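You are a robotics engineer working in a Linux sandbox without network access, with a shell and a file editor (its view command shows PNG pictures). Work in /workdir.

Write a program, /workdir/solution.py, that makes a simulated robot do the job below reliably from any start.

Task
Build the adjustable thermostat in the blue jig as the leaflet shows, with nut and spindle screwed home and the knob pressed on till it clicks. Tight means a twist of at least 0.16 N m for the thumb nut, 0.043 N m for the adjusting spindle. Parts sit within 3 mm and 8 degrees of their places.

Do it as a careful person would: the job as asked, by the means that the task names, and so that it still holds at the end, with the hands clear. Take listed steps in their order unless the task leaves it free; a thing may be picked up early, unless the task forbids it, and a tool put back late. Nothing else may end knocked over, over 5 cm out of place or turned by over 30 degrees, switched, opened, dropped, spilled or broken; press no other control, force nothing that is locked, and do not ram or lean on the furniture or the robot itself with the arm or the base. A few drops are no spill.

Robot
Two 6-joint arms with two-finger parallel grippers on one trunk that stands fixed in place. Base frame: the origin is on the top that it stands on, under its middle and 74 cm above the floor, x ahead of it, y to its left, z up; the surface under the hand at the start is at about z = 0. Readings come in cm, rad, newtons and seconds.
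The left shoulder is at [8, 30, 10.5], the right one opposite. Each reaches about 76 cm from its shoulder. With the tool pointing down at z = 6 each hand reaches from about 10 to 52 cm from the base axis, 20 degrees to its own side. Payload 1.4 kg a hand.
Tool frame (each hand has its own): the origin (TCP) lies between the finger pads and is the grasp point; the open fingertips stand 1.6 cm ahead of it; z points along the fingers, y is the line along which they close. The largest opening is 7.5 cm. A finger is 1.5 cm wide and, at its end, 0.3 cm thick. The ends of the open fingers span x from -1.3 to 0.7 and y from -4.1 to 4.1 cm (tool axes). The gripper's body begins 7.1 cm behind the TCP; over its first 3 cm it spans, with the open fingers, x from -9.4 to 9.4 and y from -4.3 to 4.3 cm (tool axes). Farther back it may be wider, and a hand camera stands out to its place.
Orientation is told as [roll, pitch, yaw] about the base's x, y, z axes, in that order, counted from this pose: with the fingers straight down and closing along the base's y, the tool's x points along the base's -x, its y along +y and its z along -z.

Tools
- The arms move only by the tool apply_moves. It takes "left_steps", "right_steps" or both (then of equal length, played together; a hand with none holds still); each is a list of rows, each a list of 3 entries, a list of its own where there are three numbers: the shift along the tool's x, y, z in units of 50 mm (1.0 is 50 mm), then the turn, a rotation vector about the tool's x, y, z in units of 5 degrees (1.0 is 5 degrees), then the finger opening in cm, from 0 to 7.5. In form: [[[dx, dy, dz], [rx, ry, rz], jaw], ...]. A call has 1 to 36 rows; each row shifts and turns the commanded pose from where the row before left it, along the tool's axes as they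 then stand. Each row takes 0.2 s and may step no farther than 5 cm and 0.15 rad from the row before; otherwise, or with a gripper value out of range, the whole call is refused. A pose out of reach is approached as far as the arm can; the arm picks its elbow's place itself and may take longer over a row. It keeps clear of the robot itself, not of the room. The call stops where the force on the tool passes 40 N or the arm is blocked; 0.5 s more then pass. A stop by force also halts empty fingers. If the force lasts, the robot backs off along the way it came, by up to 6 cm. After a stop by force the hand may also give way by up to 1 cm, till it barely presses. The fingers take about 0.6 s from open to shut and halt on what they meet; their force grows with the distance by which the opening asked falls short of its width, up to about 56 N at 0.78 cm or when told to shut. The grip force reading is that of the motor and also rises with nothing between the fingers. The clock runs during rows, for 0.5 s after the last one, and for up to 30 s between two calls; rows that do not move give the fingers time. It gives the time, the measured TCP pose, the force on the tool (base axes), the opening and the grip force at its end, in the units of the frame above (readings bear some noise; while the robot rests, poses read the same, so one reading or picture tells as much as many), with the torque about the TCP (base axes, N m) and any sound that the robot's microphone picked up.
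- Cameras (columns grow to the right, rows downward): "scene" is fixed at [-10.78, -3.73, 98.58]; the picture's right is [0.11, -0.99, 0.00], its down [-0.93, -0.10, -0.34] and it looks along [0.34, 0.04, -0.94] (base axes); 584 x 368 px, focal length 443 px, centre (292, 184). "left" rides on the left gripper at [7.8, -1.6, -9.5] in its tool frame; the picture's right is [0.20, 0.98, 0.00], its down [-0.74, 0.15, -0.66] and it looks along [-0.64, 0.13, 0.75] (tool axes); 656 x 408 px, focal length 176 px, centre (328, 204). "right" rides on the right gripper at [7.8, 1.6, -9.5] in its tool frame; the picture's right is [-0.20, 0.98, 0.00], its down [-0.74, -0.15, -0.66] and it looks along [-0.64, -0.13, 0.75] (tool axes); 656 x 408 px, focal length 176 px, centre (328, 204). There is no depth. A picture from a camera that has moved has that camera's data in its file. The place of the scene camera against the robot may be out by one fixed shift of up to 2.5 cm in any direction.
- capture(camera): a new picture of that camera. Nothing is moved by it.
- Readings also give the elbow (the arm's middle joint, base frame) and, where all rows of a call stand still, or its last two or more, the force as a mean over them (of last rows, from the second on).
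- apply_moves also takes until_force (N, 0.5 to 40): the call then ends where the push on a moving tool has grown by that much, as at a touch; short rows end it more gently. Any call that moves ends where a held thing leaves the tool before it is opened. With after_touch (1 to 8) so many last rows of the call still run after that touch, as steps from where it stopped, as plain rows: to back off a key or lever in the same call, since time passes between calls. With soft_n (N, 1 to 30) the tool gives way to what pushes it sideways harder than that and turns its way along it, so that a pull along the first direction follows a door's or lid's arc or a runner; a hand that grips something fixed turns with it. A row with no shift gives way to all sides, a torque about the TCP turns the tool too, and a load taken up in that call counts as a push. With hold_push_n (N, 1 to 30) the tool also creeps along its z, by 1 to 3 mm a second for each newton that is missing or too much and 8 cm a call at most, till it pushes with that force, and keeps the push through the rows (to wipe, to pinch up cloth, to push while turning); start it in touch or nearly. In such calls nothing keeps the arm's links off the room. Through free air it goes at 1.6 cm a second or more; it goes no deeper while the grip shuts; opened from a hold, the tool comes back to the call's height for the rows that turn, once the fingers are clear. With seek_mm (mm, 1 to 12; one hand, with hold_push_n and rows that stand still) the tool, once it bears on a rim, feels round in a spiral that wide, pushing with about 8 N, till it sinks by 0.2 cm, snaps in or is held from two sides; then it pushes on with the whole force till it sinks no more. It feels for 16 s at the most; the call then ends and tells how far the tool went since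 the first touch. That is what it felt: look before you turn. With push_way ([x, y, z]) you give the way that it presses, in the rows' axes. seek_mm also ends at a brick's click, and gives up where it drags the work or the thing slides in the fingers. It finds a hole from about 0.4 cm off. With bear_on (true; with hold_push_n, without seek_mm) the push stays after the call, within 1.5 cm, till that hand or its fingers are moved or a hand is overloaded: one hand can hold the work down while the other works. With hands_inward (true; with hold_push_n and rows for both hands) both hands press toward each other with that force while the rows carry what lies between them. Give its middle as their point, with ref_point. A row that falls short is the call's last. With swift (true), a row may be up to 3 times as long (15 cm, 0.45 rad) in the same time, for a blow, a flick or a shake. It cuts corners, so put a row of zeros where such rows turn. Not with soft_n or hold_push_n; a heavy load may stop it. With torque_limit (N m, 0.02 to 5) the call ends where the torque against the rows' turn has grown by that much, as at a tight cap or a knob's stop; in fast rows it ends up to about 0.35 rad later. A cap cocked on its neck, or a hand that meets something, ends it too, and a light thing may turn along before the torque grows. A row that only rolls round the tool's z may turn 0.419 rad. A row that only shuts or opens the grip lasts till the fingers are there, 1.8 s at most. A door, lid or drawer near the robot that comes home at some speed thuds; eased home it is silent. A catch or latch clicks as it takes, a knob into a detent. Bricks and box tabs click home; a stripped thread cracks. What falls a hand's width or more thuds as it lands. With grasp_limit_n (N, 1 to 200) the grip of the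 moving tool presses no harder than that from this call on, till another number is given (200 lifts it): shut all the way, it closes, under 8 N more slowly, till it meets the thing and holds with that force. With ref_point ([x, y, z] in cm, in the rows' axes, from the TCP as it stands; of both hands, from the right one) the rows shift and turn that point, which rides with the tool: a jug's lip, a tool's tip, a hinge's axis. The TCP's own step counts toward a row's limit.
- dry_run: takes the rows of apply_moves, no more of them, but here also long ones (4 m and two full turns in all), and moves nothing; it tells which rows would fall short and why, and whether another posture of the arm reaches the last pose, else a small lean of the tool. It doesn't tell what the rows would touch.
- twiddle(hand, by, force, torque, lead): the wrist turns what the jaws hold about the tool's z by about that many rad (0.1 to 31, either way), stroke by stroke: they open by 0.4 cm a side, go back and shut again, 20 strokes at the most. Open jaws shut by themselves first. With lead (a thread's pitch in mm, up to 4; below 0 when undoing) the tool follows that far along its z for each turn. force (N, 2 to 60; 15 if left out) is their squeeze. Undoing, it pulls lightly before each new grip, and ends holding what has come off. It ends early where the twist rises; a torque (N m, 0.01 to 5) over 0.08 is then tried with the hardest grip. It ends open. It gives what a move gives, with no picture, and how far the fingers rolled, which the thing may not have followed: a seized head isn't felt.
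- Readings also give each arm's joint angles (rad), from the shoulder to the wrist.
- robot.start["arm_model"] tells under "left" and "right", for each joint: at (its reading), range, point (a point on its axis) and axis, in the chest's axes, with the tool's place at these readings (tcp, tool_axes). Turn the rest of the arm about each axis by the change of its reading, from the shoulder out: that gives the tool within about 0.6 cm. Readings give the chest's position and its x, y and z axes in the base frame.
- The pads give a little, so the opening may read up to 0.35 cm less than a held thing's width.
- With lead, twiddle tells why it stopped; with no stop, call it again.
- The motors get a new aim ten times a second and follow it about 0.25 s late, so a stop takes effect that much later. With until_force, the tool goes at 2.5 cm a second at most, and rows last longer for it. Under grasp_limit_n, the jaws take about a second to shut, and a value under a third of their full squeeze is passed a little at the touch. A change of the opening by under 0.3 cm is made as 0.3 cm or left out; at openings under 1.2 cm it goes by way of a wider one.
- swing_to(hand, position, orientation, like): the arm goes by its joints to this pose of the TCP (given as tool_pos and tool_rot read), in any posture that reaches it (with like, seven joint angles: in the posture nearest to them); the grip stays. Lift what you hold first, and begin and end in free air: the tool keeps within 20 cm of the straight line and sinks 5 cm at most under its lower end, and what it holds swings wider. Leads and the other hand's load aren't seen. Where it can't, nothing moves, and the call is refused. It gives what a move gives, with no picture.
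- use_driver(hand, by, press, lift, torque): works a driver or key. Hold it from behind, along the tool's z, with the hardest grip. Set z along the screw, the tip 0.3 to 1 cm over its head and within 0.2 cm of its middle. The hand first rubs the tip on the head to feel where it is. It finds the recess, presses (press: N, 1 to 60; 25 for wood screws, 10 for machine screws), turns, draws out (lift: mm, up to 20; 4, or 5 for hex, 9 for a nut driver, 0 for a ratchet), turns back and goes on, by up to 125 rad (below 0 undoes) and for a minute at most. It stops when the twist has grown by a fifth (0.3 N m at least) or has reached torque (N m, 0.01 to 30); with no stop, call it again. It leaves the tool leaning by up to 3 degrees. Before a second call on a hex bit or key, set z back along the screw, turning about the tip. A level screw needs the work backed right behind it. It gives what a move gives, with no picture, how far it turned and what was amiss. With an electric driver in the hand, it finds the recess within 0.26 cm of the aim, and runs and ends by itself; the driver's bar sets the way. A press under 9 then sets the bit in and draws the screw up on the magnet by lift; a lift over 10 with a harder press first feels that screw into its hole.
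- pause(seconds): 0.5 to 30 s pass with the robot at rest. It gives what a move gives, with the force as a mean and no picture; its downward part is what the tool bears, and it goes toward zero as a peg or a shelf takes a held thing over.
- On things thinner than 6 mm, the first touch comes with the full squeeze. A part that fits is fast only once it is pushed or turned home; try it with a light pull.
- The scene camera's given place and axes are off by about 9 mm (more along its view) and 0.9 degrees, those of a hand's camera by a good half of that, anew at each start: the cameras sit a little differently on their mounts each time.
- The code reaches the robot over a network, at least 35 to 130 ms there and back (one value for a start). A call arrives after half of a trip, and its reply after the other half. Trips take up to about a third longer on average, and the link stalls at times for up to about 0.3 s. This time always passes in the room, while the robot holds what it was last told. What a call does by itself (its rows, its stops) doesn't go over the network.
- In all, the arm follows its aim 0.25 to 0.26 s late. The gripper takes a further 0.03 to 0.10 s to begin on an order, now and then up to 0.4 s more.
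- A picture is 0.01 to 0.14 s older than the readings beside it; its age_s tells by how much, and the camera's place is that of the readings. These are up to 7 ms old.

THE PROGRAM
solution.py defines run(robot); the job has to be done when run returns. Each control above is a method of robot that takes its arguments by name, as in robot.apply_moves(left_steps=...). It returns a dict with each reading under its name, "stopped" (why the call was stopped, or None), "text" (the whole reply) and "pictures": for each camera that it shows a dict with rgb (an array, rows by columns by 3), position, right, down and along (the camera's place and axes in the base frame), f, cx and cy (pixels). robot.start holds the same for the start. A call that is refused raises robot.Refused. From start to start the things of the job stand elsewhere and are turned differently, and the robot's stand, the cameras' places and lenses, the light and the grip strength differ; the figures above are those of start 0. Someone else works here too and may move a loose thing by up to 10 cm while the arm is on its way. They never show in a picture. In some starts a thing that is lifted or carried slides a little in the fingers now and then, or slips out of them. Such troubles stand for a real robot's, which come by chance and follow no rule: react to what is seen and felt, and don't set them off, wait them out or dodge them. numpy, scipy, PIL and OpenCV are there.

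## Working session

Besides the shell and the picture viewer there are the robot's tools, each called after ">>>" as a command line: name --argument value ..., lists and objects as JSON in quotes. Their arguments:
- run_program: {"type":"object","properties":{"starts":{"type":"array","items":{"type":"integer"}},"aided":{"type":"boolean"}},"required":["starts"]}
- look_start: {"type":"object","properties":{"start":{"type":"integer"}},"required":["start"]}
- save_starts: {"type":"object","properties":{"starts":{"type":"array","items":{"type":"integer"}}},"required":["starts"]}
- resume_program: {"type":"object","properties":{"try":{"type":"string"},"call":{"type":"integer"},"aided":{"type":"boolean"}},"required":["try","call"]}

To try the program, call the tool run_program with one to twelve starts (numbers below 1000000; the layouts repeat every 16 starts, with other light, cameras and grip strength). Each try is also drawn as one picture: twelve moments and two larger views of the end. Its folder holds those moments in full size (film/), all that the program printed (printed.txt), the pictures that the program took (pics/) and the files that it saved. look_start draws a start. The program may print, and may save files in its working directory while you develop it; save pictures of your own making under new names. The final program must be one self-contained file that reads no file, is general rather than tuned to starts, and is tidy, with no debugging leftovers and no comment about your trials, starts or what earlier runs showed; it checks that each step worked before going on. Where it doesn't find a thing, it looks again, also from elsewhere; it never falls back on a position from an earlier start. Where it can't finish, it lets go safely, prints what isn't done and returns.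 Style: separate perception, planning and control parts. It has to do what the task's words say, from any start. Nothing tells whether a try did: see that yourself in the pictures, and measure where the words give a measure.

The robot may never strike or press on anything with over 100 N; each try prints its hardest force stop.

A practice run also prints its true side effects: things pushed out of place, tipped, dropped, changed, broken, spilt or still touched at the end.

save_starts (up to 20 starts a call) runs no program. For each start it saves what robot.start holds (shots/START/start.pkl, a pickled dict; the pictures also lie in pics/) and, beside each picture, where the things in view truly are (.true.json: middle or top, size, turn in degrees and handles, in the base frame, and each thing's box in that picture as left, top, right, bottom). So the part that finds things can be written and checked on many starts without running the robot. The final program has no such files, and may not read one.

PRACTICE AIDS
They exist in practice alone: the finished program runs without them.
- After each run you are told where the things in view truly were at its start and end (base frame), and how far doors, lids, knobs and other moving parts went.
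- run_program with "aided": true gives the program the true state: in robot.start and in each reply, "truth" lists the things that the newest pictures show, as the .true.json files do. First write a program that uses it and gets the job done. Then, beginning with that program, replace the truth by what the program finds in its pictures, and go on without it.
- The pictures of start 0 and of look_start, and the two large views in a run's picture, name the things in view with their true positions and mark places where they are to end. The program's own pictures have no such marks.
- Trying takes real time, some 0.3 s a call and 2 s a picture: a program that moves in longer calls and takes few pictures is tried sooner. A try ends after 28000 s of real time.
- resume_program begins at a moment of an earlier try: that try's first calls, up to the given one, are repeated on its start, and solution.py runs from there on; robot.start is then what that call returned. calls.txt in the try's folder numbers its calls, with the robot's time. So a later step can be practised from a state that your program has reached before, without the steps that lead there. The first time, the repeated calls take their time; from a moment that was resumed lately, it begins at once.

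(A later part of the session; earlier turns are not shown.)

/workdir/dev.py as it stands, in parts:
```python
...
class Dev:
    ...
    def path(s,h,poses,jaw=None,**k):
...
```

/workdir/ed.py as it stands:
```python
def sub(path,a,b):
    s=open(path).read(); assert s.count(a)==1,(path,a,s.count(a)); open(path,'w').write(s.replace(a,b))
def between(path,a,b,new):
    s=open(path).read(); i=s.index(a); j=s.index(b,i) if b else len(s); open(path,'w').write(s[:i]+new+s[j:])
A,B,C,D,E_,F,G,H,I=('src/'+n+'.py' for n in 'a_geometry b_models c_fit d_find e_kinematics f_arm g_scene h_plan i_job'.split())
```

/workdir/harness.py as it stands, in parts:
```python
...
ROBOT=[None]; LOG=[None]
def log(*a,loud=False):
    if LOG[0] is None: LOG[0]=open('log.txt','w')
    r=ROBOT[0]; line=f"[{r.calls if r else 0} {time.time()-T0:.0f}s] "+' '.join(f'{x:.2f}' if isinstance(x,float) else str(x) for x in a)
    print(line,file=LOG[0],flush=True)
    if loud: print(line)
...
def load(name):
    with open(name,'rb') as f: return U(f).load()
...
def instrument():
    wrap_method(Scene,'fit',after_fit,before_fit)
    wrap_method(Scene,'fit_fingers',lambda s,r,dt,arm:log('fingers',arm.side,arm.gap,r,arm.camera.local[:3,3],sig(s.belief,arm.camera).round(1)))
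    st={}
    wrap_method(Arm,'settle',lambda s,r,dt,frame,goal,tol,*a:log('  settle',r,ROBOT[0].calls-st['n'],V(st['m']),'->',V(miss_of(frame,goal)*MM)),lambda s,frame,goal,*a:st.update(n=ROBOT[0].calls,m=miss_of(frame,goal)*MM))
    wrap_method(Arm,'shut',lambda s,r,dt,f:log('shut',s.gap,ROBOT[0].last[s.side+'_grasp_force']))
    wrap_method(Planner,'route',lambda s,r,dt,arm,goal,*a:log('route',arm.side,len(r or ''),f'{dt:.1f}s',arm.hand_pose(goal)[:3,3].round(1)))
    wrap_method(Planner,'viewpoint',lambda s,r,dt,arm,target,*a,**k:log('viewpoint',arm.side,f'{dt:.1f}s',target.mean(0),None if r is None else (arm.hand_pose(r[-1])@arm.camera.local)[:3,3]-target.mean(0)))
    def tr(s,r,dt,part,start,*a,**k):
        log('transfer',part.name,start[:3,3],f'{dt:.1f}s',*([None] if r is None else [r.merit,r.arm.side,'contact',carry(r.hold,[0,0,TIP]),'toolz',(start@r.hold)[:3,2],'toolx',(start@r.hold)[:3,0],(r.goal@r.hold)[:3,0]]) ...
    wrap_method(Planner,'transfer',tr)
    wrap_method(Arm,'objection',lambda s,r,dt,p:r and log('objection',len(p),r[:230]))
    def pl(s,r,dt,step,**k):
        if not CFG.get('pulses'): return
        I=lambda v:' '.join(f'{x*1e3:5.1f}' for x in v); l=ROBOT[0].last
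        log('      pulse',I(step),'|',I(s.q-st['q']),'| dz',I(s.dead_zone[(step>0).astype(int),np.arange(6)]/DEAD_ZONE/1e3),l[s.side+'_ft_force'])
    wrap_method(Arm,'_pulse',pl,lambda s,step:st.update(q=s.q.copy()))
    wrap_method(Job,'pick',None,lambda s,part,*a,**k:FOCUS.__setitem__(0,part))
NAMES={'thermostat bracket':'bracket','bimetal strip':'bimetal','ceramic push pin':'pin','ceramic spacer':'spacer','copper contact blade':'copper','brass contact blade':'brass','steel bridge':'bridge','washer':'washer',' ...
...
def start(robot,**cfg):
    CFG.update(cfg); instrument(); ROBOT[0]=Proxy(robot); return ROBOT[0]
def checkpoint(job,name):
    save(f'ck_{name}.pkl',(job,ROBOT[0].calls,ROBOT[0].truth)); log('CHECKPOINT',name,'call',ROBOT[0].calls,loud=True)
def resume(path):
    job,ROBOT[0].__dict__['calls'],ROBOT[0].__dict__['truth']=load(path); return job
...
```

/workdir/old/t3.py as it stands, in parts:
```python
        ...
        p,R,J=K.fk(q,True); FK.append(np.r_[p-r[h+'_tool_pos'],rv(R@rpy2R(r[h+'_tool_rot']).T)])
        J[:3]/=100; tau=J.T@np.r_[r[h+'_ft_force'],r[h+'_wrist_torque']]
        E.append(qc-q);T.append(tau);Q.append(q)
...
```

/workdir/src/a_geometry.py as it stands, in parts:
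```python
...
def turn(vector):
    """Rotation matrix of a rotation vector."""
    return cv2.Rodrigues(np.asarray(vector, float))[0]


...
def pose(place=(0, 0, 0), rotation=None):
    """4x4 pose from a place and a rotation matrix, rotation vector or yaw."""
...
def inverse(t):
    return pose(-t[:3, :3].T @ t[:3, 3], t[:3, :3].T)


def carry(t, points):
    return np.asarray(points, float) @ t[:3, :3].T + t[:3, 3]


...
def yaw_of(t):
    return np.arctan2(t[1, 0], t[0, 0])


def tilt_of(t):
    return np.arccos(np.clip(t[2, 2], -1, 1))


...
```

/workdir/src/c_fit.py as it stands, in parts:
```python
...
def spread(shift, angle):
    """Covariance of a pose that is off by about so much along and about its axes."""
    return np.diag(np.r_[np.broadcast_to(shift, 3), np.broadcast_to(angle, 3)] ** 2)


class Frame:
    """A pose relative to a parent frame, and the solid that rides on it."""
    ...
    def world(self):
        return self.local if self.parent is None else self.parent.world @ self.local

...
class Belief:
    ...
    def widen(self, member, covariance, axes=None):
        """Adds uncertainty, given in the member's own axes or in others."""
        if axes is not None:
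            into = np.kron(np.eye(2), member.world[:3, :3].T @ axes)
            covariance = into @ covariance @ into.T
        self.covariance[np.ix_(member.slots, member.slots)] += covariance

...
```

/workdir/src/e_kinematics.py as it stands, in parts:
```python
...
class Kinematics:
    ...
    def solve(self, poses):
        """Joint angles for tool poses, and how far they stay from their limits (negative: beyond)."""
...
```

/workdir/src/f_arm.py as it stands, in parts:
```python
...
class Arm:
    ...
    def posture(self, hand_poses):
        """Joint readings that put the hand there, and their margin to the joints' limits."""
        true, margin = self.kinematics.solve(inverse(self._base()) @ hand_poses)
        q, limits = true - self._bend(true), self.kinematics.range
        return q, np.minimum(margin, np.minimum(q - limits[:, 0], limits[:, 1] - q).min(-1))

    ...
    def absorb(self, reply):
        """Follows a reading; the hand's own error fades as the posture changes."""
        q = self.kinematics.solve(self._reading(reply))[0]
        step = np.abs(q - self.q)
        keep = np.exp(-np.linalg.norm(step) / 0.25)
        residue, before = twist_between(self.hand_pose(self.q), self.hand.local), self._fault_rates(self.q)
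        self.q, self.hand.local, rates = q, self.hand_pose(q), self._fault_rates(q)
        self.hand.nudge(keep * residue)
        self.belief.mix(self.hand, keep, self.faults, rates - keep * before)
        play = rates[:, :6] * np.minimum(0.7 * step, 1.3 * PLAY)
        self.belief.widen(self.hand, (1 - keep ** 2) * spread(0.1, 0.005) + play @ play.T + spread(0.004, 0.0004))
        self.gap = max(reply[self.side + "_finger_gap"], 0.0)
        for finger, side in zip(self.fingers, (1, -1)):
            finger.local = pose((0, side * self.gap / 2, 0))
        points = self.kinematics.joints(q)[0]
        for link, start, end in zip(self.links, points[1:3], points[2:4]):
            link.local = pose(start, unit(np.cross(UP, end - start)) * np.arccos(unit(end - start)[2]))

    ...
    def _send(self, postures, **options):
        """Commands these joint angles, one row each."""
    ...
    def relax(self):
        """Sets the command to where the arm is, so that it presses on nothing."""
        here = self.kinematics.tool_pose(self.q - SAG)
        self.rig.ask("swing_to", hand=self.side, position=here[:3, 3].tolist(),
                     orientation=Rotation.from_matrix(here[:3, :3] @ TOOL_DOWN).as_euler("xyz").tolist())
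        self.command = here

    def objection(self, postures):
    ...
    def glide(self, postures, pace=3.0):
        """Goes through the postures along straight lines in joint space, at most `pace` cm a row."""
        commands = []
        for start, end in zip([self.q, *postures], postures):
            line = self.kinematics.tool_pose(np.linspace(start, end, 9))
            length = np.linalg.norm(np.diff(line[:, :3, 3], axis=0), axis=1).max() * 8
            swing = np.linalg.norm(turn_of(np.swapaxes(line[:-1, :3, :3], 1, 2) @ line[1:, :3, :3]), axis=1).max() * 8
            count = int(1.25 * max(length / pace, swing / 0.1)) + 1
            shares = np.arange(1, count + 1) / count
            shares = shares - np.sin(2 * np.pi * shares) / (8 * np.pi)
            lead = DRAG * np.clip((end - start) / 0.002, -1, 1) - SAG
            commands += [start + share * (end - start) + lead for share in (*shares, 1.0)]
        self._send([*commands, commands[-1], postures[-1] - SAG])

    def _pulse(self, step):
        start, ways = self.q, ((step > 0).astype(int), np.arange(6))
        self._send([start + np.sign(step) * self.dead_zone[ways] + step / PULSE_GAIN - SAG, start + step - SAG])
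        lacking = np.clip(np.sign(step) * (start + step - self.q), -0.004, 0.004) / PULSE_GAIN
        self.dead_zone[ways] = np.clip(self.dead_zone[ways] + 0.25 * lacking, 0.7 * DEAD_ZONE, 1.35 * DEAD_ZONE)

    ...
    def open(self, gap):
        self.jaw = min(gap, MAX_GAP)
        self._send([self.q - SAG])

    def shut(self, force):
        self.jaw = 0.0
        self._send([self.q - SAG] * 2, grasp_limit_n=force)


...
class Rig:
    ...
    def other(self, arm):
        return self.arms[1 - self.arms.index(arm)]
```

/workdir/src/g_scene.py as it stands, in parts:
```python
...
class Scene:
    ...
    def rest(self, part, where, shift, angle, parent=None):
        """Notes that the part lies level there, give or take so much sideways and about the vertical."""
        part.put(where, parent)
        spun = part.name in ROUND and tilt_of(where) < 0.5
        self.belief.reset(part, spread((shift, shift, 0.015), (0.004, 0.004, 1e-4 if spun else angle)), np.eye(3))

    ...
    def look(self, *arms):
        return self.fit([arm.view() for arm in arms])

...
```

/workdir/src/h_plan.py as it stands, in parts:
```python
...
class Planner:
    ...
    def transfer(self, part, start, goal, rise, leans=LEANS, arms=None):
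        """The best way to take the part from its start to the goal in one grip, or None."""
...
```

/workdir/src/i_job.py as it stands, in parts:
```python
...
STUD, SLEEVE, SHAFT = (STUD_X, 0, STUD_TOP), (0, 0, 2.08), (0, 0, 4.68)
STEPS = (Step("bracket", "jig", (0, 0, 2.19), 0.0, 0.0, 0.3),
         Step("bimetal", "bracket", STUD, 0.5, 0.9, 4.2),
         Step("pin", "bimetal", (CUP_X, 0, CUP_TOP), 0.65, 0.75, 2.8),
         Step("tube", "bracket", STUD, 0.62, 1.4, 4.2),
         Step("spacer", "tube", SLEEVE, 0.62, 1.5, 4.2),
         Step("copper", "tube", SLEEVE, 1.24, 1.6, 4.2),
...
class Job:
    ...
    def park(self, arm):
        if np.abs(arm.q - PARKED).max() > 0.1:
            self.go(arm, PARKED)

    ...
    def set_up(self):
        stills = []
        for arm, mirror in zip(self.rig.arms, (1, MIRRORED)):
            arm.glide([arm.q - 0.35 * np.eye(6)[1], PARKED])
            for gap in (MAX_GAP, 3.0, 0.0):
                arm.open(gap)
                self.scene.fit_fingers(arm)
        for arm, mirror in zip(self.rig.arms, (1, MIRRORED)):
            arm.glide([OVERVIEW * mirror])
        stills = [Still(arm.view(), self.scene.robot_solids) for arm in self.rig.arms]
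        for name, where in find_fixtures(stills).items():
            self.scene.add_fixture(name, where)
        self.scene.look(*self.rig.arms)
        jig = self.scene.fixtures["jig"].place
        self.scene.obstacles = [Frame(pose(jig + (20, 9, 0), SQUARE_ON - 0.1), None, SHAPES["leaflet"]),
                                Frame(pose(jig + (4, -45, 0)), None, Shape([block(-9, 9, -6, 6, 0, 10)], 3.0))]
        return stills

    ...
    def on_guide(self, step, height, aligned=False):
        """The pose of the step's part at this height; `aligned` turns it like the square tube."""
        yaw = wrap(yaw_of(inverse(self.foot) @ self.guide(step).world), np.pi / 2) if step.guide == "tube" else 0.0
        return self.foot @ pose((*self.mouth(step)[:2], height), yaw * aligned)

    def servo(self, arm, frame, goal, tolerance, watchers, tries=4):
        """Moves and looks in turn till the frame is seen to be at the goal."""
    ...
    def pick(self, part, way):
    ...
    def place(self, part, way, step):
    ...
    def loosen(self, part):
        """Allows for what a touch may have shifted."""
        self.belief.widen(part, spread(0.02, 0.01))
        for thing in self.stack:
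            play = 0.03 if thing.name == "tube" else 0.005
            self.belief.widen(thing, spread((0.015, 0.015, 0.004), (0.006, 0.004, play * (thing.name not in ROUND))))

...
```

```bash
cd /workdir && python3 - <<'E'
from ed import *
sub(F,"""        self.command = here
""","""        self.command, self.dead_zone = here, np.array([DEAD_ZONE, DEAD_ZONE])
""")
sub(F,"""        self._send([*commands, commands[-1], postures[-1] - SAG])
""","""        self._send([*commands, commands[-1], postures[-1] - SAG])
        if len(commands) > 12:
            self.relax()
""")
sub(F,"+ 0.25 * lacking, 0.7 * DEAD_ZONE, 1.35 * DEAD_ZONE)","+ 0.3 * lacking, 0.6 * DEAD_ZONE, 1.45 * DEAD_ZONE)")
sub(I,"            arm.glide([arm.q - 0.35 * np.eye(6)[1], PARKED])","            arm.relax()\n            arm.glide([arm.q - 0.35 * np.eye(6)[1], PARKED])")
E
cat >> harness.py <<'E'
def tell(r,side):
    log('REPLY',{k.replace(side+'_',''):v for k,v in r.items() if (k.startswith(side) and 'elbow' not in k) or k in('stopped','time','sound')})
    log('TEXT',' / '.join(l for l in r['text'].split('\n') if not l.startswith(('left_','right_','chest','time')))[:900])
def truths(job,*names):
    r=ROBOT[0]; log('TRUTH',[(NAMES[t['name']],t['centre'],t['yaw'],t['tilt'],t['foot_top_z']) for t in r.now if NAMES.get(t['name']) in names])
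E
cat > solution.py <<'E'
import sys; sys.path.insert(0,'/workdir')
from harness import *
def run(robot):
    robot=start(robot,keep=True,pulses=True); job=resume('/workdir/runs/014_start5/ck_10.pkl'); self=job
    try:
        for a in job.rig.arms: a.relax()
        step=STEPS[11]
        part = next(part for part in self.scene.parts if part.name == step.name and part not in self.stack)
        way = self.planner.transfer(part, part.world, self.on_guide(step, step.release), step.clear + 1.0 - step.release)
        spin = inverse(self.on_guide(step, step.release)) @ way.goal
        self.park(self.rig.other(way.arm)); self.pick(part, way); arm=way.arm
        way = way._replace(goal=self.on_guide(step, step.release) @ spin)
        watchers, spin = self.place(part, way, step)
        log('nut in bracket',carry(inverse(self.foot),part.place)); truths(job,'nut','bracket')
        checkpoint(job,'nut')
        self.park(self.rig.other(arm))
        for by in (1.5,6.3,12):
            r=self.rig.ask('twiddle',hand=arm.side,by=by,force=15,lead=1.0,torque=0.2); tell(r,arm.side)
            arm.load=None; self.scene.rest(part,self.on_guide(step,3.7),.1,0,self.stack[0]); self.belief.widen(part,spread((0,0,.3),(.03,.03,0)))
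            self.scene.look(arm); log('nut in bracket',carry(inverse(self.foot),part.place),'tcp',carry(inverse(self.foot),arm.hand.place)); truths(job,'nut','bracket')
    except Exception: log(traceback.format_exc(),loud=True)
E
```

```text
(no output)
```

>>> resume_program --try "014_start5" --call 1332 --aided true

```text
start 5: the program ran to its end; ended at 1592 s after 54 calls; force stops 0; side effects: st nut is still touched; st bridge is still touched; picture: runs/016_start5/film.png
truly, at the start (base frame, cm): thermostat bracket middle [43.5, -3.5, 2.1], turned -86.0 degrees; bimetal strip middle [25.2, 20.7, 1.8], turned -91.0 degrees; ceramic spacer middle [25.5, -14.6, 2.7], turned -90.0 degrees; copper contact blade middle [29.8, 21.0, 1.6], turned -90.0 degrees; ceramic spacer middle [27.8, -18.7, 1.9], turned -96.0 degrees; brass contact blade middle [34.4, 20.9, 1.4], turned -92.0 degrees; ceramic spacer middle [34.8, -23.2, 1.9], turned -52.0 degrees; steel bridge middle [38.5, 21.3, 1.8], turned -84.0 degrees; washer middle [33.9, -18.7, 1.7], turned -76.0 degrees; red stop ring middle [30.3, -23.4, 2.6], turned -90.0 degrees; thumb nut middle [22.9, 10.3, 0.6], turned 13.0 degrees; adjusting spindle middle [39.3, 9.8, 0.9], turned -35.0 degrees; black knob middle [34.6, -4.3, 0.9], turned 62.0 degrees; stiff-lead thermostat middle [37.6, -41.2, 4.7], turned -84.0 degrees; stiff-lead thermostat middle [31.4, -41.1, 4.7], turned -77.0 degrees; stiff-lead thermostat middle [37.6, -47.3, 4.7], turned -103.0 degrees
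truly, at the end (base frame, cm): thermostat bracket middle [27.5, 1.0, 4.0], turned -90.0 degrees; bimetal strip middle [27.4, 1.2, 2.8], turned -90.0 degrees; ceramic spacer middle [27.4, 3.1, 2.9], turned 26.0 degrees; copper contact blade middle [27.4, 2.9, 3.3], turned -91.0 degrees; ceramic spacer middle [27.5, 3.1, 3.6], turned -152.0 degrees; brass contact blade middle [27.4, 2.4, 3.9], turned -90.0 degrees; ceramic spacer middle [27.5, 3.1, 4.4], turned 100.0 degrees; steel bridge middle [27.4, 0.6, 5.0], turned -90.0 degrees; red stop ring middle [30.3, -23.4, 2.6], turned -90.0 degrees; thumb nut middle [27.5, 3.1, 6.0], turned -92.0 degrees; adjusting spindle middle [39.3, 9.8, 0.9], turned -35.0 degrees; black knob middle [34.6, -4.3, 0.9], turned 62.0 degrees; stiff-lead thermostat middle [37.6, -41.2, 4.7], turned -84.0 degrees; stiff-lead thermostat middle [31.4, -41.1, 4.7], turned -77.0 degrees; thermostat leaflet middle [60.8, 1.8, 13.3], turned -96.0 degrees; stiff-lead thermostat middle [25.2, -41.0, 4.7], turned -94.0 degrees
[1377 702s] CHECKPOINT nut call 1377
```

```bash
cd /workdir && grep -v -e "pulse" runs/016_start5/log.txt | cut -c1-700 | head -70
```

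```text
[1334 629s] transfer nut [21.94 10.27 -0.  ] 0.1s 2.14 left contact [-0.  -0.   0.2] toolz [ 0.  0. -1.] toolx [-0.68  0.73 -0.  ] [-0.71  0.7  -0.  ]
[1335 629s] route right 1 0.2s [ 42.6 -29.8  27.2]
[1340 636s] route left 1 0.2s [21.9 10.3  5.8]
[1343 641s]   look1 nut=0.65/66 jig=0.89/141 l[-0.1 0.6 -0.0|-3 3 0] part [0.1 0.1 -0.0|0 0 -0] sig [0.5 0.4 0.0|2 2 0]
[1344 642s]   settle True 1 [-1.2 0.1 23.3|5 -7 5] -> [-0.9 0.4 0.4|4 0 -1]
[1345 643s]   look2 nut=0.71/72 jig=0.99/114 l[-0.3 0.3 -0.2|-1 0 -2] part [-0.0 0.1 -0.0|0 -0 -0] sig [0.5 0.4 0.0|2 2 0]
[1346 645s]   settle True 1 [-0.5 0.0 9.6|5 0 1] -> [0.2 0.2 -0.1|5 -20 1]
[1347 645s]   look3 nut=0.66/77 jig=0.97/103 l[-0.2 0.2 0.1|-0 -0 0] part [-0.1 0.0 -0.0|0 0 -0] sig [0.4 0.4 0.0|2 2 0]
[1350 648s]   settle True 3 [0.4 -0.1 6.9|5 -20 0] -> [-0.4 0.1 -0.3|7 -17 -3]
[1351 649s]   look4 nut=0.71/79 jig=0.96/96 l[0.3 0.2 0.2|1 2 -0] part [-0.0 0.0 -0.0|0 0 -0] sig [0.4 0.4 0.0|2 2 0]
[1352 650s] shut 2.20 11.80
[1353 651s]   look5 nut=0.56/54 jig=0.95/87 l[-0.2 0.1 -0.1|-0 -1 -1] part [-0.2 0.4 -0.2|4 17 0] sig [0.3 0.4 0.5|21 21 15]
[1354 652s]   settle True 1 [0.1 0.0 -3.5|-0 -0 -0] -> [0.3 0.0 0.3|-2 12 1]
[1355 653s]   settle True 1 [0.4 0.1 -4.2|-2 12 1] -> [-0.2 0.0 -0.6|-3 19 -3]
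[1357 655s] route left 2 0.2s [26.5  3.1 10.3]
[1360 659s] route right 1 0.2s [23.7 -9.7  7.5]
[1360 659s] viewpoint right 0.7s [26.58  3.07  6.53] [-14.93 -10.01   5.88]
[1364 667s]   look6 nut=0.78/106 jig=0.93/614 l[-0.9 0.1 -0.2|-2 2 0] r[0.2 -0.2 -0.3|4 0 2] part [0.2 -0.3 -0.2|3 9 0] sig [0.2 0.2 0.2|15 15 18]
[1368 674s]   settle True 4 [-0.3 -0.3 -21.1|-14 -11 6] -> [-0.0 0.2 0.1|-6 -9 0]
[1370 676s]   look7 nut=0.66/95 jig=0.94/607 l[-0.4 0.1 -0.1|-1 2 0] r[0.0 0.1 -0.1|-2 0 -1] part [0.0 0.1 -0.0|3 0 0] sig [0.1 0.1 0.2|12 12 18]
[1372 681s]   settle True 2 [-0.3 0.3 -4.8|-10 -8 1] -> [0.2 0.2 -0.3|-21 -12 -2]
[1374 685s]   look8 nut=0.68/95 jig=0.95/608 l[0.2 0.3 -0.3|0 0 1] r[-0.0 -0.1 0.1|1 -1 -0] part [-0.1 0.2 0.0|-0 -4 0] sig [0.2 0.1 0.2|12 12 21]
[1375 697s]   settle True 1 [0.1 -0.3 -2.7|-22 -9 -0] -> [0.0 0.4 -0.1|-25 -13 -1]
[1377 702s]   look9 nut=0.73/94 jig=0.96/616 l[0.2 -0.0 0.4|-1 1 0] r[-0.1 0.2 0.1|-0 -1 -0] part [0.1 -0.0 -0.0|-1 -3 -0] sig [0.2 0.1 0.2|11 12 23]
[1377 702s] nut in bracket [-2.11 -0.02  3.64]
[1377 702s] TRUTH [('bracket', [27.5, 0.9, 4.0], -90.0, 1, [1.9, 6.2]), ('nut', [27.5, 3.0, 6.1], 24.0, 1, [5.5, 6.8])]
[1377 702s] CHECKPOINT nut call 1377
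[1378 712s] route right 2 9.7s [ 42.6 -29.8  27.2]
[1381 838s] REPLY {'stopped': None, 'time': 1537.1, 'tool_pos': [27.21, 2.02, 7.32], 'tool_rot': [0.017, -0.005, -2.288], 'ft_force': [3.4, -3.1, 0.9], 'mean force': [2.05, -2.66, 0.87], 'wrist_torque': [0.01, 0.03, 0.01], 'finger_gap': 3.46, 'grasp_force': 0.1, 'joint angles': [1.042, 0.344, 0.0, 1.625, 1.154, 1.571, -1.246]}
[1381 838s] TEXT fingers rolled: 1.501 / strokes: 2
[1382 839s]   look10 nut=0.74/73 jig=0.92/256 l[0.7 -0.6 0.4|0 -4 -4] part [-0.1 0.1 -1.6|5 -3 0] sig [0.5 0.4 0.7|21 20 0]
[1382 839s] nut in bracket [-2.11  0.01  3.54] tcp [-2.26  0.17  5.2 ]
[1382 839s] TRUTH [('bracket', [27.5, 1.0, 4.0], -91.0, 0, [1.9, 6.1]), ('nut', [27.5, 3.1, 6.0], -60.0, 0, [5.4, 6.6])]
[1383 984s] STOP twiddle the arm has no room for the strokes
[1383 985s] REPLY {'stopped': 'the arm has no room for the strokes', 'time': 1564.5, 'tool_pos': [27.97, 2.16, 6.77], 'tool_rot': [0.012, 0.019, -2.76], 'ft_force': [2.5, -3.1, 1.2], 'wrist_torque': [-0.01, -0.07, 0.1], 'finger_gap': 2.2, 'grasp_force': 10.4, 'joint angles': [1.033, 0.284, 0.0, 1.731, 1.11, 1.588, -1.724]}
[1383 985s] TEXT fingers rolled: 0.419 / strokes: 3 / stopped: the arm has no room for the strokes
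[1384 987s]   look11 nut=0.81/48 jig=0.91/297 l[0.5 -1.5 0.3|-1 -1 -4] part [-0.0 0.4 -0.9|-12 12 -0] sig [0.5 0.6 0.7|20 23 0]
[1384 987s] nut in bracket [-2.1   0.04  3.61] tcp [-2.52  0.96  4.57]
[1384 987s] TRUTH [('bracket', [27.5, 0.9, 4.0], -90.0, 1, [1.9, 6.1]), ('nut', [27.5, 3.0, 6.1], -90.0, 1, [5.5, 6.7])]
[1385 1127s] STOP twiddle the arm has no room for the strokes
[1385 1127s] REPLY {'stopped': 'the arm has no room for the strokes', 'time': 1591.9, 'tool_pos': [28.55, 2.11, 6.57], 'tool_rot': [0.023, 0.036, -3.009], 'ft_force': [2.1, -2.3, 0.0], 'wrist_torque': [-0.03, 0.0, 0.06], 'finger_gap': 2.27, 'grasp_force': 14.6, 'joint angles': [1.014, 0.243, 0.0, 1.798, 1.066, 1.595, -1.997]}
[1385 1127s] TEXT fingers rolled: 0.052 / strokes: 3 / stopped: the arm has no room for the strokes
[1386 1129s]   look12 nut=0.76/54 jig=0.92/257 l[-1.1 -0.2 0.3|-3 -3 4] part [-0.2 0.4 -1.2|-6 8 -0] sig [0.4 0.7 0.7|21 20 0]
[1386 1129s] nut in bracket [-2.12  0.04  3.58] tcp [-2.37  1.45  4.28]
[1386 1129s] TRUTH [('bracket', [27.5, 1.0, 4.0], -90.0, 0, [1.9, 6.1]), ('nut', [27.5, 3.1, 6.0], -92.0, 0, [5.4, 6.6])]
```

```bash
cd /workdir && python3 - <<'E'
from harness import *
job,_,_=load('/workdir/runs/016_start5/ck_nut.pkl')
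for a in job.rig.arms: print(a.kinematics.range.T, a.q)
a=job.rig.arms[0]; h=a.hand.world; c=h[:3,3]
for ang in np.arange(-3,3.1,.5):
    q,m=a.posture(pose(c,ang)@pose(-c)@h); print(ang,q,m.round(2))
E
cat runs/016_start5/calls.txt | tail -22
(top -b -d 20 -n 40 -w 150 | grep -E "^(%Cpu|MiB Mem| *[0-9]+ .*(python|sim))" > /tmp/top.log &) 
```

```text
[[-2.58 -1.54  0.03 -1.54  0.03 -2.06]
 [ 3.02  2.06  3.05  1.54  3.11  2.06]] [0.91 0.45 1.46 1.2  1.57 0.11]
[[-2.58 -1.54  0.03 -1.54  0.03 -2.06]
 [ 3.02  2.06  3.05  1.54  3.11  2.06]] [ 0.9  -0.35  2.36  0.61  1.89  1.12]
-3.0 [ 0.95  0.08  1.94  1.03  1.53 -2.86] -0.8
-2.5 [ 1.02  0.12  1.9   1.03  1.55 -2.29] -0.23
-2.0 [ 1.05  0.2   1.8   1.06  1.57 -1.75] 0.31
-1.5 [ 1.05  0.29  1.69  1.1   1.58 -1.25] 0.4
-1.0 [ 1.02  0.38  1.57  1.14  1.58 -0.78] 0.35
-0.5 [ 0.97  0.44  1.49  1.19  1.58 -0.33] 0.31
0.0 [0.91 0.46 1.46 1.21 1.57 0.11] 0.29
0.5 [0.85 0.44 1.49 1.2  1.56 0.55] 0.29
1.0 [0.8  0.38 1.58 1.18 1.54 1.  ] 0.32
1.5 [0.77 0.29 1.69 1.14 1.52 1.47] 0.36
2.0 [0.78 0.2  1.81 1.1  1.51 1.98] 0.06
2.5 [0.82 0.12 1.9  1.07 1.51 2.52] -0.49
3.0 [0.9  0.08 1.95 1.04 1.52 3.1 ] -1.06
1365 1515.1 s apply_moves
1366 1516.2 s apply_moves
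1367 1517.2 s apply_moves
1368 1518.2 s apply_moves
1369 1518.4 s capture
1370 1518.5 s capture
1371 1520.3 s apply_moves
1372 1521.3 s apply_moves
1373 1521.5 s capture
1374 1521.6 s capture
1375 1523.2 s apply_moves
1376 1523.3 s capture
1377 1523.5 s capture
1378 1524.3 s dry_run
1379 1529.6 s apply_moves
1380 1530.5 s swing_to
1381 1537.1 s twiddle
1382 1537.2 s capture
1383 1564.5 s twiddle
1384 1564.6 s capture
1385 1591.9 s twiddle
1386 1592.0 s capture
```

```bash
cd /workdir && python3 - <<'E'
from ed import *
sub(F,"    def _pulse(self, step):",'''    def roll_path(self, hand, centre, angle, sink):
        """Postures that take the hand from this pose round an upright axis, sinking so far on the way."""
        shares = np.linspace(0, 1, int(abs(angle) / 0.125) + 2)
        return self.posture(np.array([pose(centre - share * sink * UP, share * angle) @ pose(-centre) @ hand
                                      for share in shares]))

    def trace(self, postures, **options):
        """Goes through closely spaced postures, one row each, without a halt."""
        leads = DRAG * np.clip(np.gradient(postures, axis=0) / 0.002, -1, 1) - SAG
        commands = postures + leads
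        return self._send([*commands, commands[-1]], **options)

    def _pulse(self, step):''')
E
cat > solution.py <<'E'
import sys; sys.path.insert(0,'/workdir')
from harness import *
def run(robot):
    robot=start(robot,keep=True,pulses=False); job=resume('/workdir/runs/014_start5/ck_10.pkl'); self=job
    try:
        for a in job.rig.arms: a.relax()
        step=STEPS[11]
        CONTACTS['nut']=[(0,.9,.4,2.4,(0,))]
        part = next(part for part in self.scene.parts if part.name == step.name and part not in self.stack)
        way = self.planner.transfer(part, part.world, self.on_guide(step, step.release), step.clear + 1.0 - step.release)
        spin = inverse(self.on_guide(step, step.release)) @ way.goal
        self.park(self.rig.other(way.arm)); self.pick(part, way); arm=way.arm
        way = way._replace(goal=self.on_guide(step, step.release) @ spin)
        watchers, spin = self.place(part, way, step)
        self.park(self.rig.other(arm))
        checkpoint(job,'nut'); S=arm.side
        def rep(tag):
            l=robot.last; log(tag,'t',l['time'],'tip',carry(inverse(self.foot)@arm.hand.world,[0,0,TIP]),'tilt',tilt_of(arm.hand.world@pose(rotation=TOOL_DOWN)),'q6',f'{arm.q[5]:.3f}','cmd6',f'{arm.kinematics.solve(arm.command)[0][5]:.3f}','T',l[S+'_wrist_torque'],'F',l[S+'_ft_force'],'grip',l[S+'_finger_gap'],l[S+'_grasp_force'],l.get('sound',''))
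        tip=Frame(pose(TIP*UP),arm.hand); zs=[]
        for stroke in range(9):
            rep('start'); centre=carry(self.foot,STUD); h0=arm.hand.world
            while arm.q[5]>-1.2:
                h=arm.hand.world; want=yaw_of(h)-yaw_of(h0)
                hh=pose(centre,want)@pose(-centre)@h0; hh[2,3]=h[2,3]-.2
                q6=arm.q[5]; arm.trace(arm.roll_path(hh,centre,-min(1.0,(q6+1.75)/1.1),.03)[0]); rep('  turn')
                if abs(arm.q[5]-q6)<.2: break
            arm.open(3.6); rep('open')
            arm.load=None; self.scene.rest(part,self.on_guide(step,carry(inverse(self.foot),part.place)[2]),.1,0,self.stack[0]); self.belief.widen(part,spread((0,0,.15),(.03,.03,0)))
            self.loosen(part); self.scene.look(arm); z=carry(inverse(self.foot),part.place); log('nut in bracket',z); truths(job,'nut','bracket'); zs.append(z[2])
            if len(zs)>2 and zs[-1]>zs[-2]-.015: break
            h=arm.hand.world; qs,m=arm.roll_path(h,centre,3.6,0); qs=qs[:np.argmax((qs[:,5]>1.6)|(m<.06)) or None]
            arm.trace(qs); arm.relax(); rep('back')
            yaw=yaw_of(arm.hand.world@pose(rotation=TOOL_DOWN))
            self.scene.look(arm)
            self.servo(arm,tip,lambda:pose(part.place+.5*UP,turn(yaw*UP)@TOOL_DOWN),np.array([.04,.03,.08,.02,.02,.06]),[arm])
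            arm.shut(15)
    except Exception: log(traceback.format_exc(),loud=True)
E
```

```text
(no output)
```

>>> resume_program --try "014_start5" --call 1332 --aided true

```text
start 5: the program ran to its end; ended at 1636 s after 116 calls; force stops 0; side effects: none; picture: runs/017_start5/film.png
truly, at the start (base frame, cm): thermostat bracket middle [43.5, -3.5, 2.1], turned -86.0 degrees; bimetal strip middle [25.2, 20.7, 1.8], turned -91.0 degrees; ceramic spacer middle [25.5, -14.6, 2.7], turned -90.0 degrees; copper contact blade middle [29.8, 21.0, 1.6], turned -90.0 degrees; ceramic spacer middle [27.8, -18.7, 1.9], turned -96.0 degrees; brass contact blade middle [34.4, 20.9, 1.4], turned -92.0 degrees; ceramic spacer middle [34.8, -23.2, 1.9], turned -52.0 degrees; steel bridge middle [38.5, 21.3, 1.8], turned -84.0 degrees; washer middle [33.9, -18.7, 1.7], turned -76.0 degrees; red stop ring middle [30.3, -23.4, 2.6], turned -90.0 degrees; thumb nut middle [22.9, 10.3, 0.6], turned 13.0 degrees; adjusting spindle middle [39.3, 9.8, 0.9], turned -35.0 degrees; black knob middle [34.6, -4.3, 0.9], turned 62.0 degrees; stiff-lead thermostat middle [37.6, -41.2, 4.7], turned -84.0 degrees; stiff-lead thermostat middle [31.4, -41.1, 4.7], turned -77.0 degrees; stiff-lead thermostat middle [37.6, -47.3, 4.7], turned -103.0 degrees
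truly, at the end (base frame, cm): thermostat bracket middle [27.5, 1.0, 4.0], turned -91.0 degrees; bimetal strip middle [27.5, 1.2, 2.8], turned -90.0 degrees; ceramic spacer middle [27.5, 3.1, 2.8], turned 25.0 degrees; copper contact blade middle [27.5, 2.9, 3.3], turned -93.0 degrees; ceramic spacer middle [27.6, 3.1, 3.6], turned -153.0 degrees; brass contact blade middle [27.5, 2.4, 3.8], turned -91.0 degrees; ceramic spacer middle [27.5, 3.2, 4.3], turned 97.0 degrees; steel bridge middle [27.5, 0.7, 5.0], turned -91.0 degrees; red stop ring middle [30.3, -23.4, 2.6], turned -90.0 degrees; thumb nut middle [27.5, 3.1, 5.9], turned 93.0 degrees; adjusting spindle middle [39.3, 9.8, 0.9], turned -35.0 degrees; black knob middle [34.6, -4.3, 0.9], turned 62.0 degrees; stiff-lead thermostat middle [37.6, -41.2, 4.7], turned -84.0 degrees; stiff-lead thermostat middle [31.4, -41.1, 4.7], turned -77.0 degrees; thermostat leaflet middle [60.8, 1.8, 13.3], turned -96.0 degrees; stiff-lead thermostat middle [37.6, -47.3, 4.7], turned -103.0 degrees
[1384 184s] CHECKPOINT nut call 1384
```

```bash
cd /workdir && sed -n '/CHECKPOINT/,$p' runs/017_start5/log.txt | grep -v -e look -e settle | cut -c1-220 | head -90; tail -12 /tmp/top.log
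```

```text
[1384 184s] CHECKPOINT nut call 1384
[1384 184s] start t 1537.00 tip [-2.05  0.02  4.17] tilt 0.03 q6 1.071 cmd6 1.072 T [-0.05, 0.01, 0.05] F [-0.1, 0.1, -1.9] grip 2.17 17.90 
[1385 219s]   turn t 1539.80 tip [-1.92 -0.13  4.11] tilt 0.04 q6 0.174 cmd6 0.157 T [0.09, 0.04, 0.08] F [-2.0, 0.9, -0.6] grip 2.17 17.60 
[1386 254s]   turn t 1542.70 tip [-1.96 -0.15  4.07] tilt 0.04 q6 -0.715 cmd6 -0.738 T [0.1, 0.02, 0.04] F [2.5, -3.5, 1.3] grip 2.17 17.50 
[1387 289s]   turn t 1545.30 tip [-2.13  0.08  4.1 ] tilt 0.04 q6 -1.614 cmd6 -1.640 T [0.07, 0.0, 0.1] F [1.7, -3.9, 1.6] grip 2.17 17.30 
[1388 295s] open t 1546.20 tip [-2.1   0.08  4.06] tilt 0.04 q6 -1.621 cmd6 -1.614 T [-0.02, -0.06, 0.03] F [-0.5, 0.7, -0.5] grip 3.57 0.00 
[1389 296s] nut in bracket [-2.09 -0.    3.56]
[1389 296s] TRUTH [('bracket', [27.5, 1.0, 4.0], -91.0, 0, [1.9, 6.1]), ('nut', [27.5, 3.1, 6.0], -83.0, 0, [5.4, 6.6])]
[1391 300s] back t 1554.20 tip [-2.07  0.17  4.06] tilt 0.04 q6 1.586 cmd6 1.582 T [0.03, -0.02, 0.05] F [-0.6, 0.1, -0.7] grip 3.57 0.00 
[1404 311s] shut 2.38 1.10
[1404 311s] start t 1566.40 tip [-2.11  0.04  4.07] tilt 0.02 q6 1.608 cmd6 1.609 T [0.03, -0.04, -0.02] F [-0.7, -0.3, -0.9] grip 2.38 1.10 
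[1405 362s]   turn t 1569.30 tip [-2.01 -0.15  3.99] tilt 0.01 q6 0.668 cmd6 0.646 T [0.08, 0.03, 0.09] F [-2.7, 2.3, 0.0] grip 2.31 13.60 
[1406 410s]   turn t 1572.10 tip [-2.03 -0.06  4.04] tilt 0.02 q6 -0.214 cmd6 -0.234 T [0.05, 0.02, 0.06] F [1.8, -2.4, 2.1] grip 2.31 13.70 
[1407 455s]   turn t 1575.00 tip [-2.   -0.02  4.06] tilt 0.03 q6 -1.112 cmd6 -1.136 T [0.01, 0.04, 0.04] F [1.3, -2.9, 2.2] grip 2.31 13.30 
[1408 489s]   turn t 1577.10 tip [-2.06  0.15  4.03] tilt 0.02 q6 -1.677 cmd6 -1.698 T [0.01, 0.03, 0.06] F [2.1, -2.8, 1.6] grip 2.31 13.70 
[1409 497s] open t 1578.50 tip [-2.06  0.12  4.  ] tilt 0.02 q6 -1.680 cmd6 -1.677 T [-0.03, 0.02, 0.03] F [-0.5, 0.8, -1.2] grip 3.60 0.10 
[1410 498s] nut in bracket [-2.07 -0.03  3.49]
[1410 498s] TRUTH [('bracket', [27.5, 1.0, 4.0], -91.0, 0, [1.9, 6.1]), ('nut', [27.5, 3.1, 6.0], 75.0, 0, [5.4, 6.6])]
[1412 502s] back t 1586.50 tip [-2.04  0.01  3.94] tilt 0.03 q6 1.518 cmd6 1.514 T [-0.03, -0.01, -0.02] F [-0.8, 1.3, -0.7] grip 3.60 0.10 
[1430 518s] shut 2.27 10.10
[1430 518s] start t 1603.30 tip [-2.08 -0.03  4.09] tilt 0.02 q6 1.509 cmd6 1.509 T [-0.05, -0.04, -0.03] F [-1.8, 1.6, 0.1] grip 2.27 10.10 
[1431 556s]   turn t 1606.10 tip [-2.01 -0.2   4.03] tilt 0.02 q6 0.577 cmd6 0.553 T [0.0, -0.03, 0.09] F [-2.5, 3.6, -0.3] grip 2.27 9.50 
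[1432 593s]   turn t 1609.00 tip [-2.03 -0.11  4.09] tilt 0.02 q6 -0.315 cmd6 -0.334 T [0.02, -0.01, 0.06] F [2.2, -3.2, 3.0] grip 2.27 10.30 
[1433 629s]   turn t 1611.80 tip [-1.99 -0.06  4.08] tilt 0.03 q6 -1.231 cmd6 -1.255 T [0.05, -0.01, 0.09] F [1.5, -3.0, 1.7] grip 2.27 10.00 
[1434 635s] open t 1613.20 tip [-2.04 -0.01  4.04] tilt 0.03 q6 -1.239 cmd6 -1.231 T [-0.03, 0.01, -0.03] F [-1.1, 0.5, -0.3] grip 3.57 0.00 
[1435 636s] nut in bracket [-2.07 -0.01  3.45]
[1435 636s] TRUTH [('bracket', [27.5, 1.0, 4.0], -91.0, 0, [1.9, 6.1]), ('nut', [27.5, 3.1, 5.9], -96.0, 0, [5.3, 6.5])]
[1437 639s] back t 1620.20 tip [-2.1   0.09  4.04] tilt 0.03 q6 1.498 cmd6 1.492 T [0.03, -0.02, -0.01] F [0.7, -1.3, -0.8] grip 3.57 0.00 
[1443 646s] shut 2.34 13.40
[1443 646s] start t 1626.00 tip [-2.11 -0.02  4.02] tilt 0.01 q6 1.482 cmd6 1.482 T [-0.02, -0.04, 0.03] F [-1.3, -0.3, -0.4] grip 2.34 13.40 
[1444 683s]   turn t 1628.80 tip [-2.01 -0.2   3.95] tilt 0.01 q6 0.544 cmd6 0.526 T [0.06, -0.02, 0.05] F [-2.2, 2.2, -0.1] grip 2.31 13.10 
[1445 725s]   turn t 1631.70 tip [-1.99 -0.11  3.99] tilt 0.02 q6 -0.343 cmd6 -0.365 T [0.05, 0.03, 0.07] F [2.3, -3.2, 2.7] grip 2.31 13.00 
[1446 764s]   turn t 1634.60 tip [-1.99 -0.04  4.  ] tilt 0.01 q6 -1.257 cmd6 -1.281 T [0.0, -0.01, 0.09] F [1.5, -3.0, 2.7] grip 2.31 13.20 
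[1447 773s] open t 1635.90 tip [-2.04  0.02  3.98] tilt 0.01 q6 -1.265 cmd6 -1.257 T [0.01, -0.05, 0.0] F [-0.2, 0.0, 1.1] grip 3.60 0.00 
[1448 774s] nut in bracket [-2.1  -0.01  3.45]
[1448 774s] TRUTH [('bracket', [27.5, 1.0, 4.0], -91.0, 0, [1.9, 6.1]), ('nut', [27.5, 3.1, 5.9], 93.0, 0, [5.3, 6.5])]
 3722 agent     20   0  529204 151032  53852 S   0.0   3.7   0:12.53 python3.13
 3719 agent     20   0   18592  14916   8832 S   0.0   0.4   0:00.72 python3.13
%Cpu(s):  0.2 us,  0.2 sy,  0.0 ni, 98.8 id,  0.0 wa,  0.0 hi,  0.0 si,  0.8 st 
MiB Mem :   3984.7 total,   3606.9 free,    421.6 used,    160.5 buff/cache     
  445 root      20   0   30092  24568   5696 S   0.3   0.6   0:47.27 python3.13
 3722 agent     20   0  529204 151032  53852 S   0.1   3.7   0:12.55 python3.13
 3719 agent     20   0   18592  14916   8832 S   0.0   0.4   0:00.73 python3.13
%Cpu(s):  0.1 us,  0.2 sy,  0.0 ni, 99.1 id,  0.0 wa,  0.0 hi,  0.0 si,  0.6 st 
MiB Mem :   3984.7 total,   3606.9 free,    421.6 used,    160.5 buff/cache     
  445 root      20   0   30092  24568   5696 S   0.4   0.6   0:47.35 python3.13
 3722 agent     20   0  529204 151032  53852 S   0.1   3.7   0:12.57 python3.13
 3719 agent     20   0   18592  14916   8832 S   0.0   0.4   0:00.73 python3.13
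```

```bash
cd /workdir && python3 -c "
import cv2
for i in range(3): print(cv2.imread(f'v/leaf{i}.png').shape)"
```

```text
(1310, 1800, 3)
(1310, 1800, 3)
(1310, 1800, 3)
```

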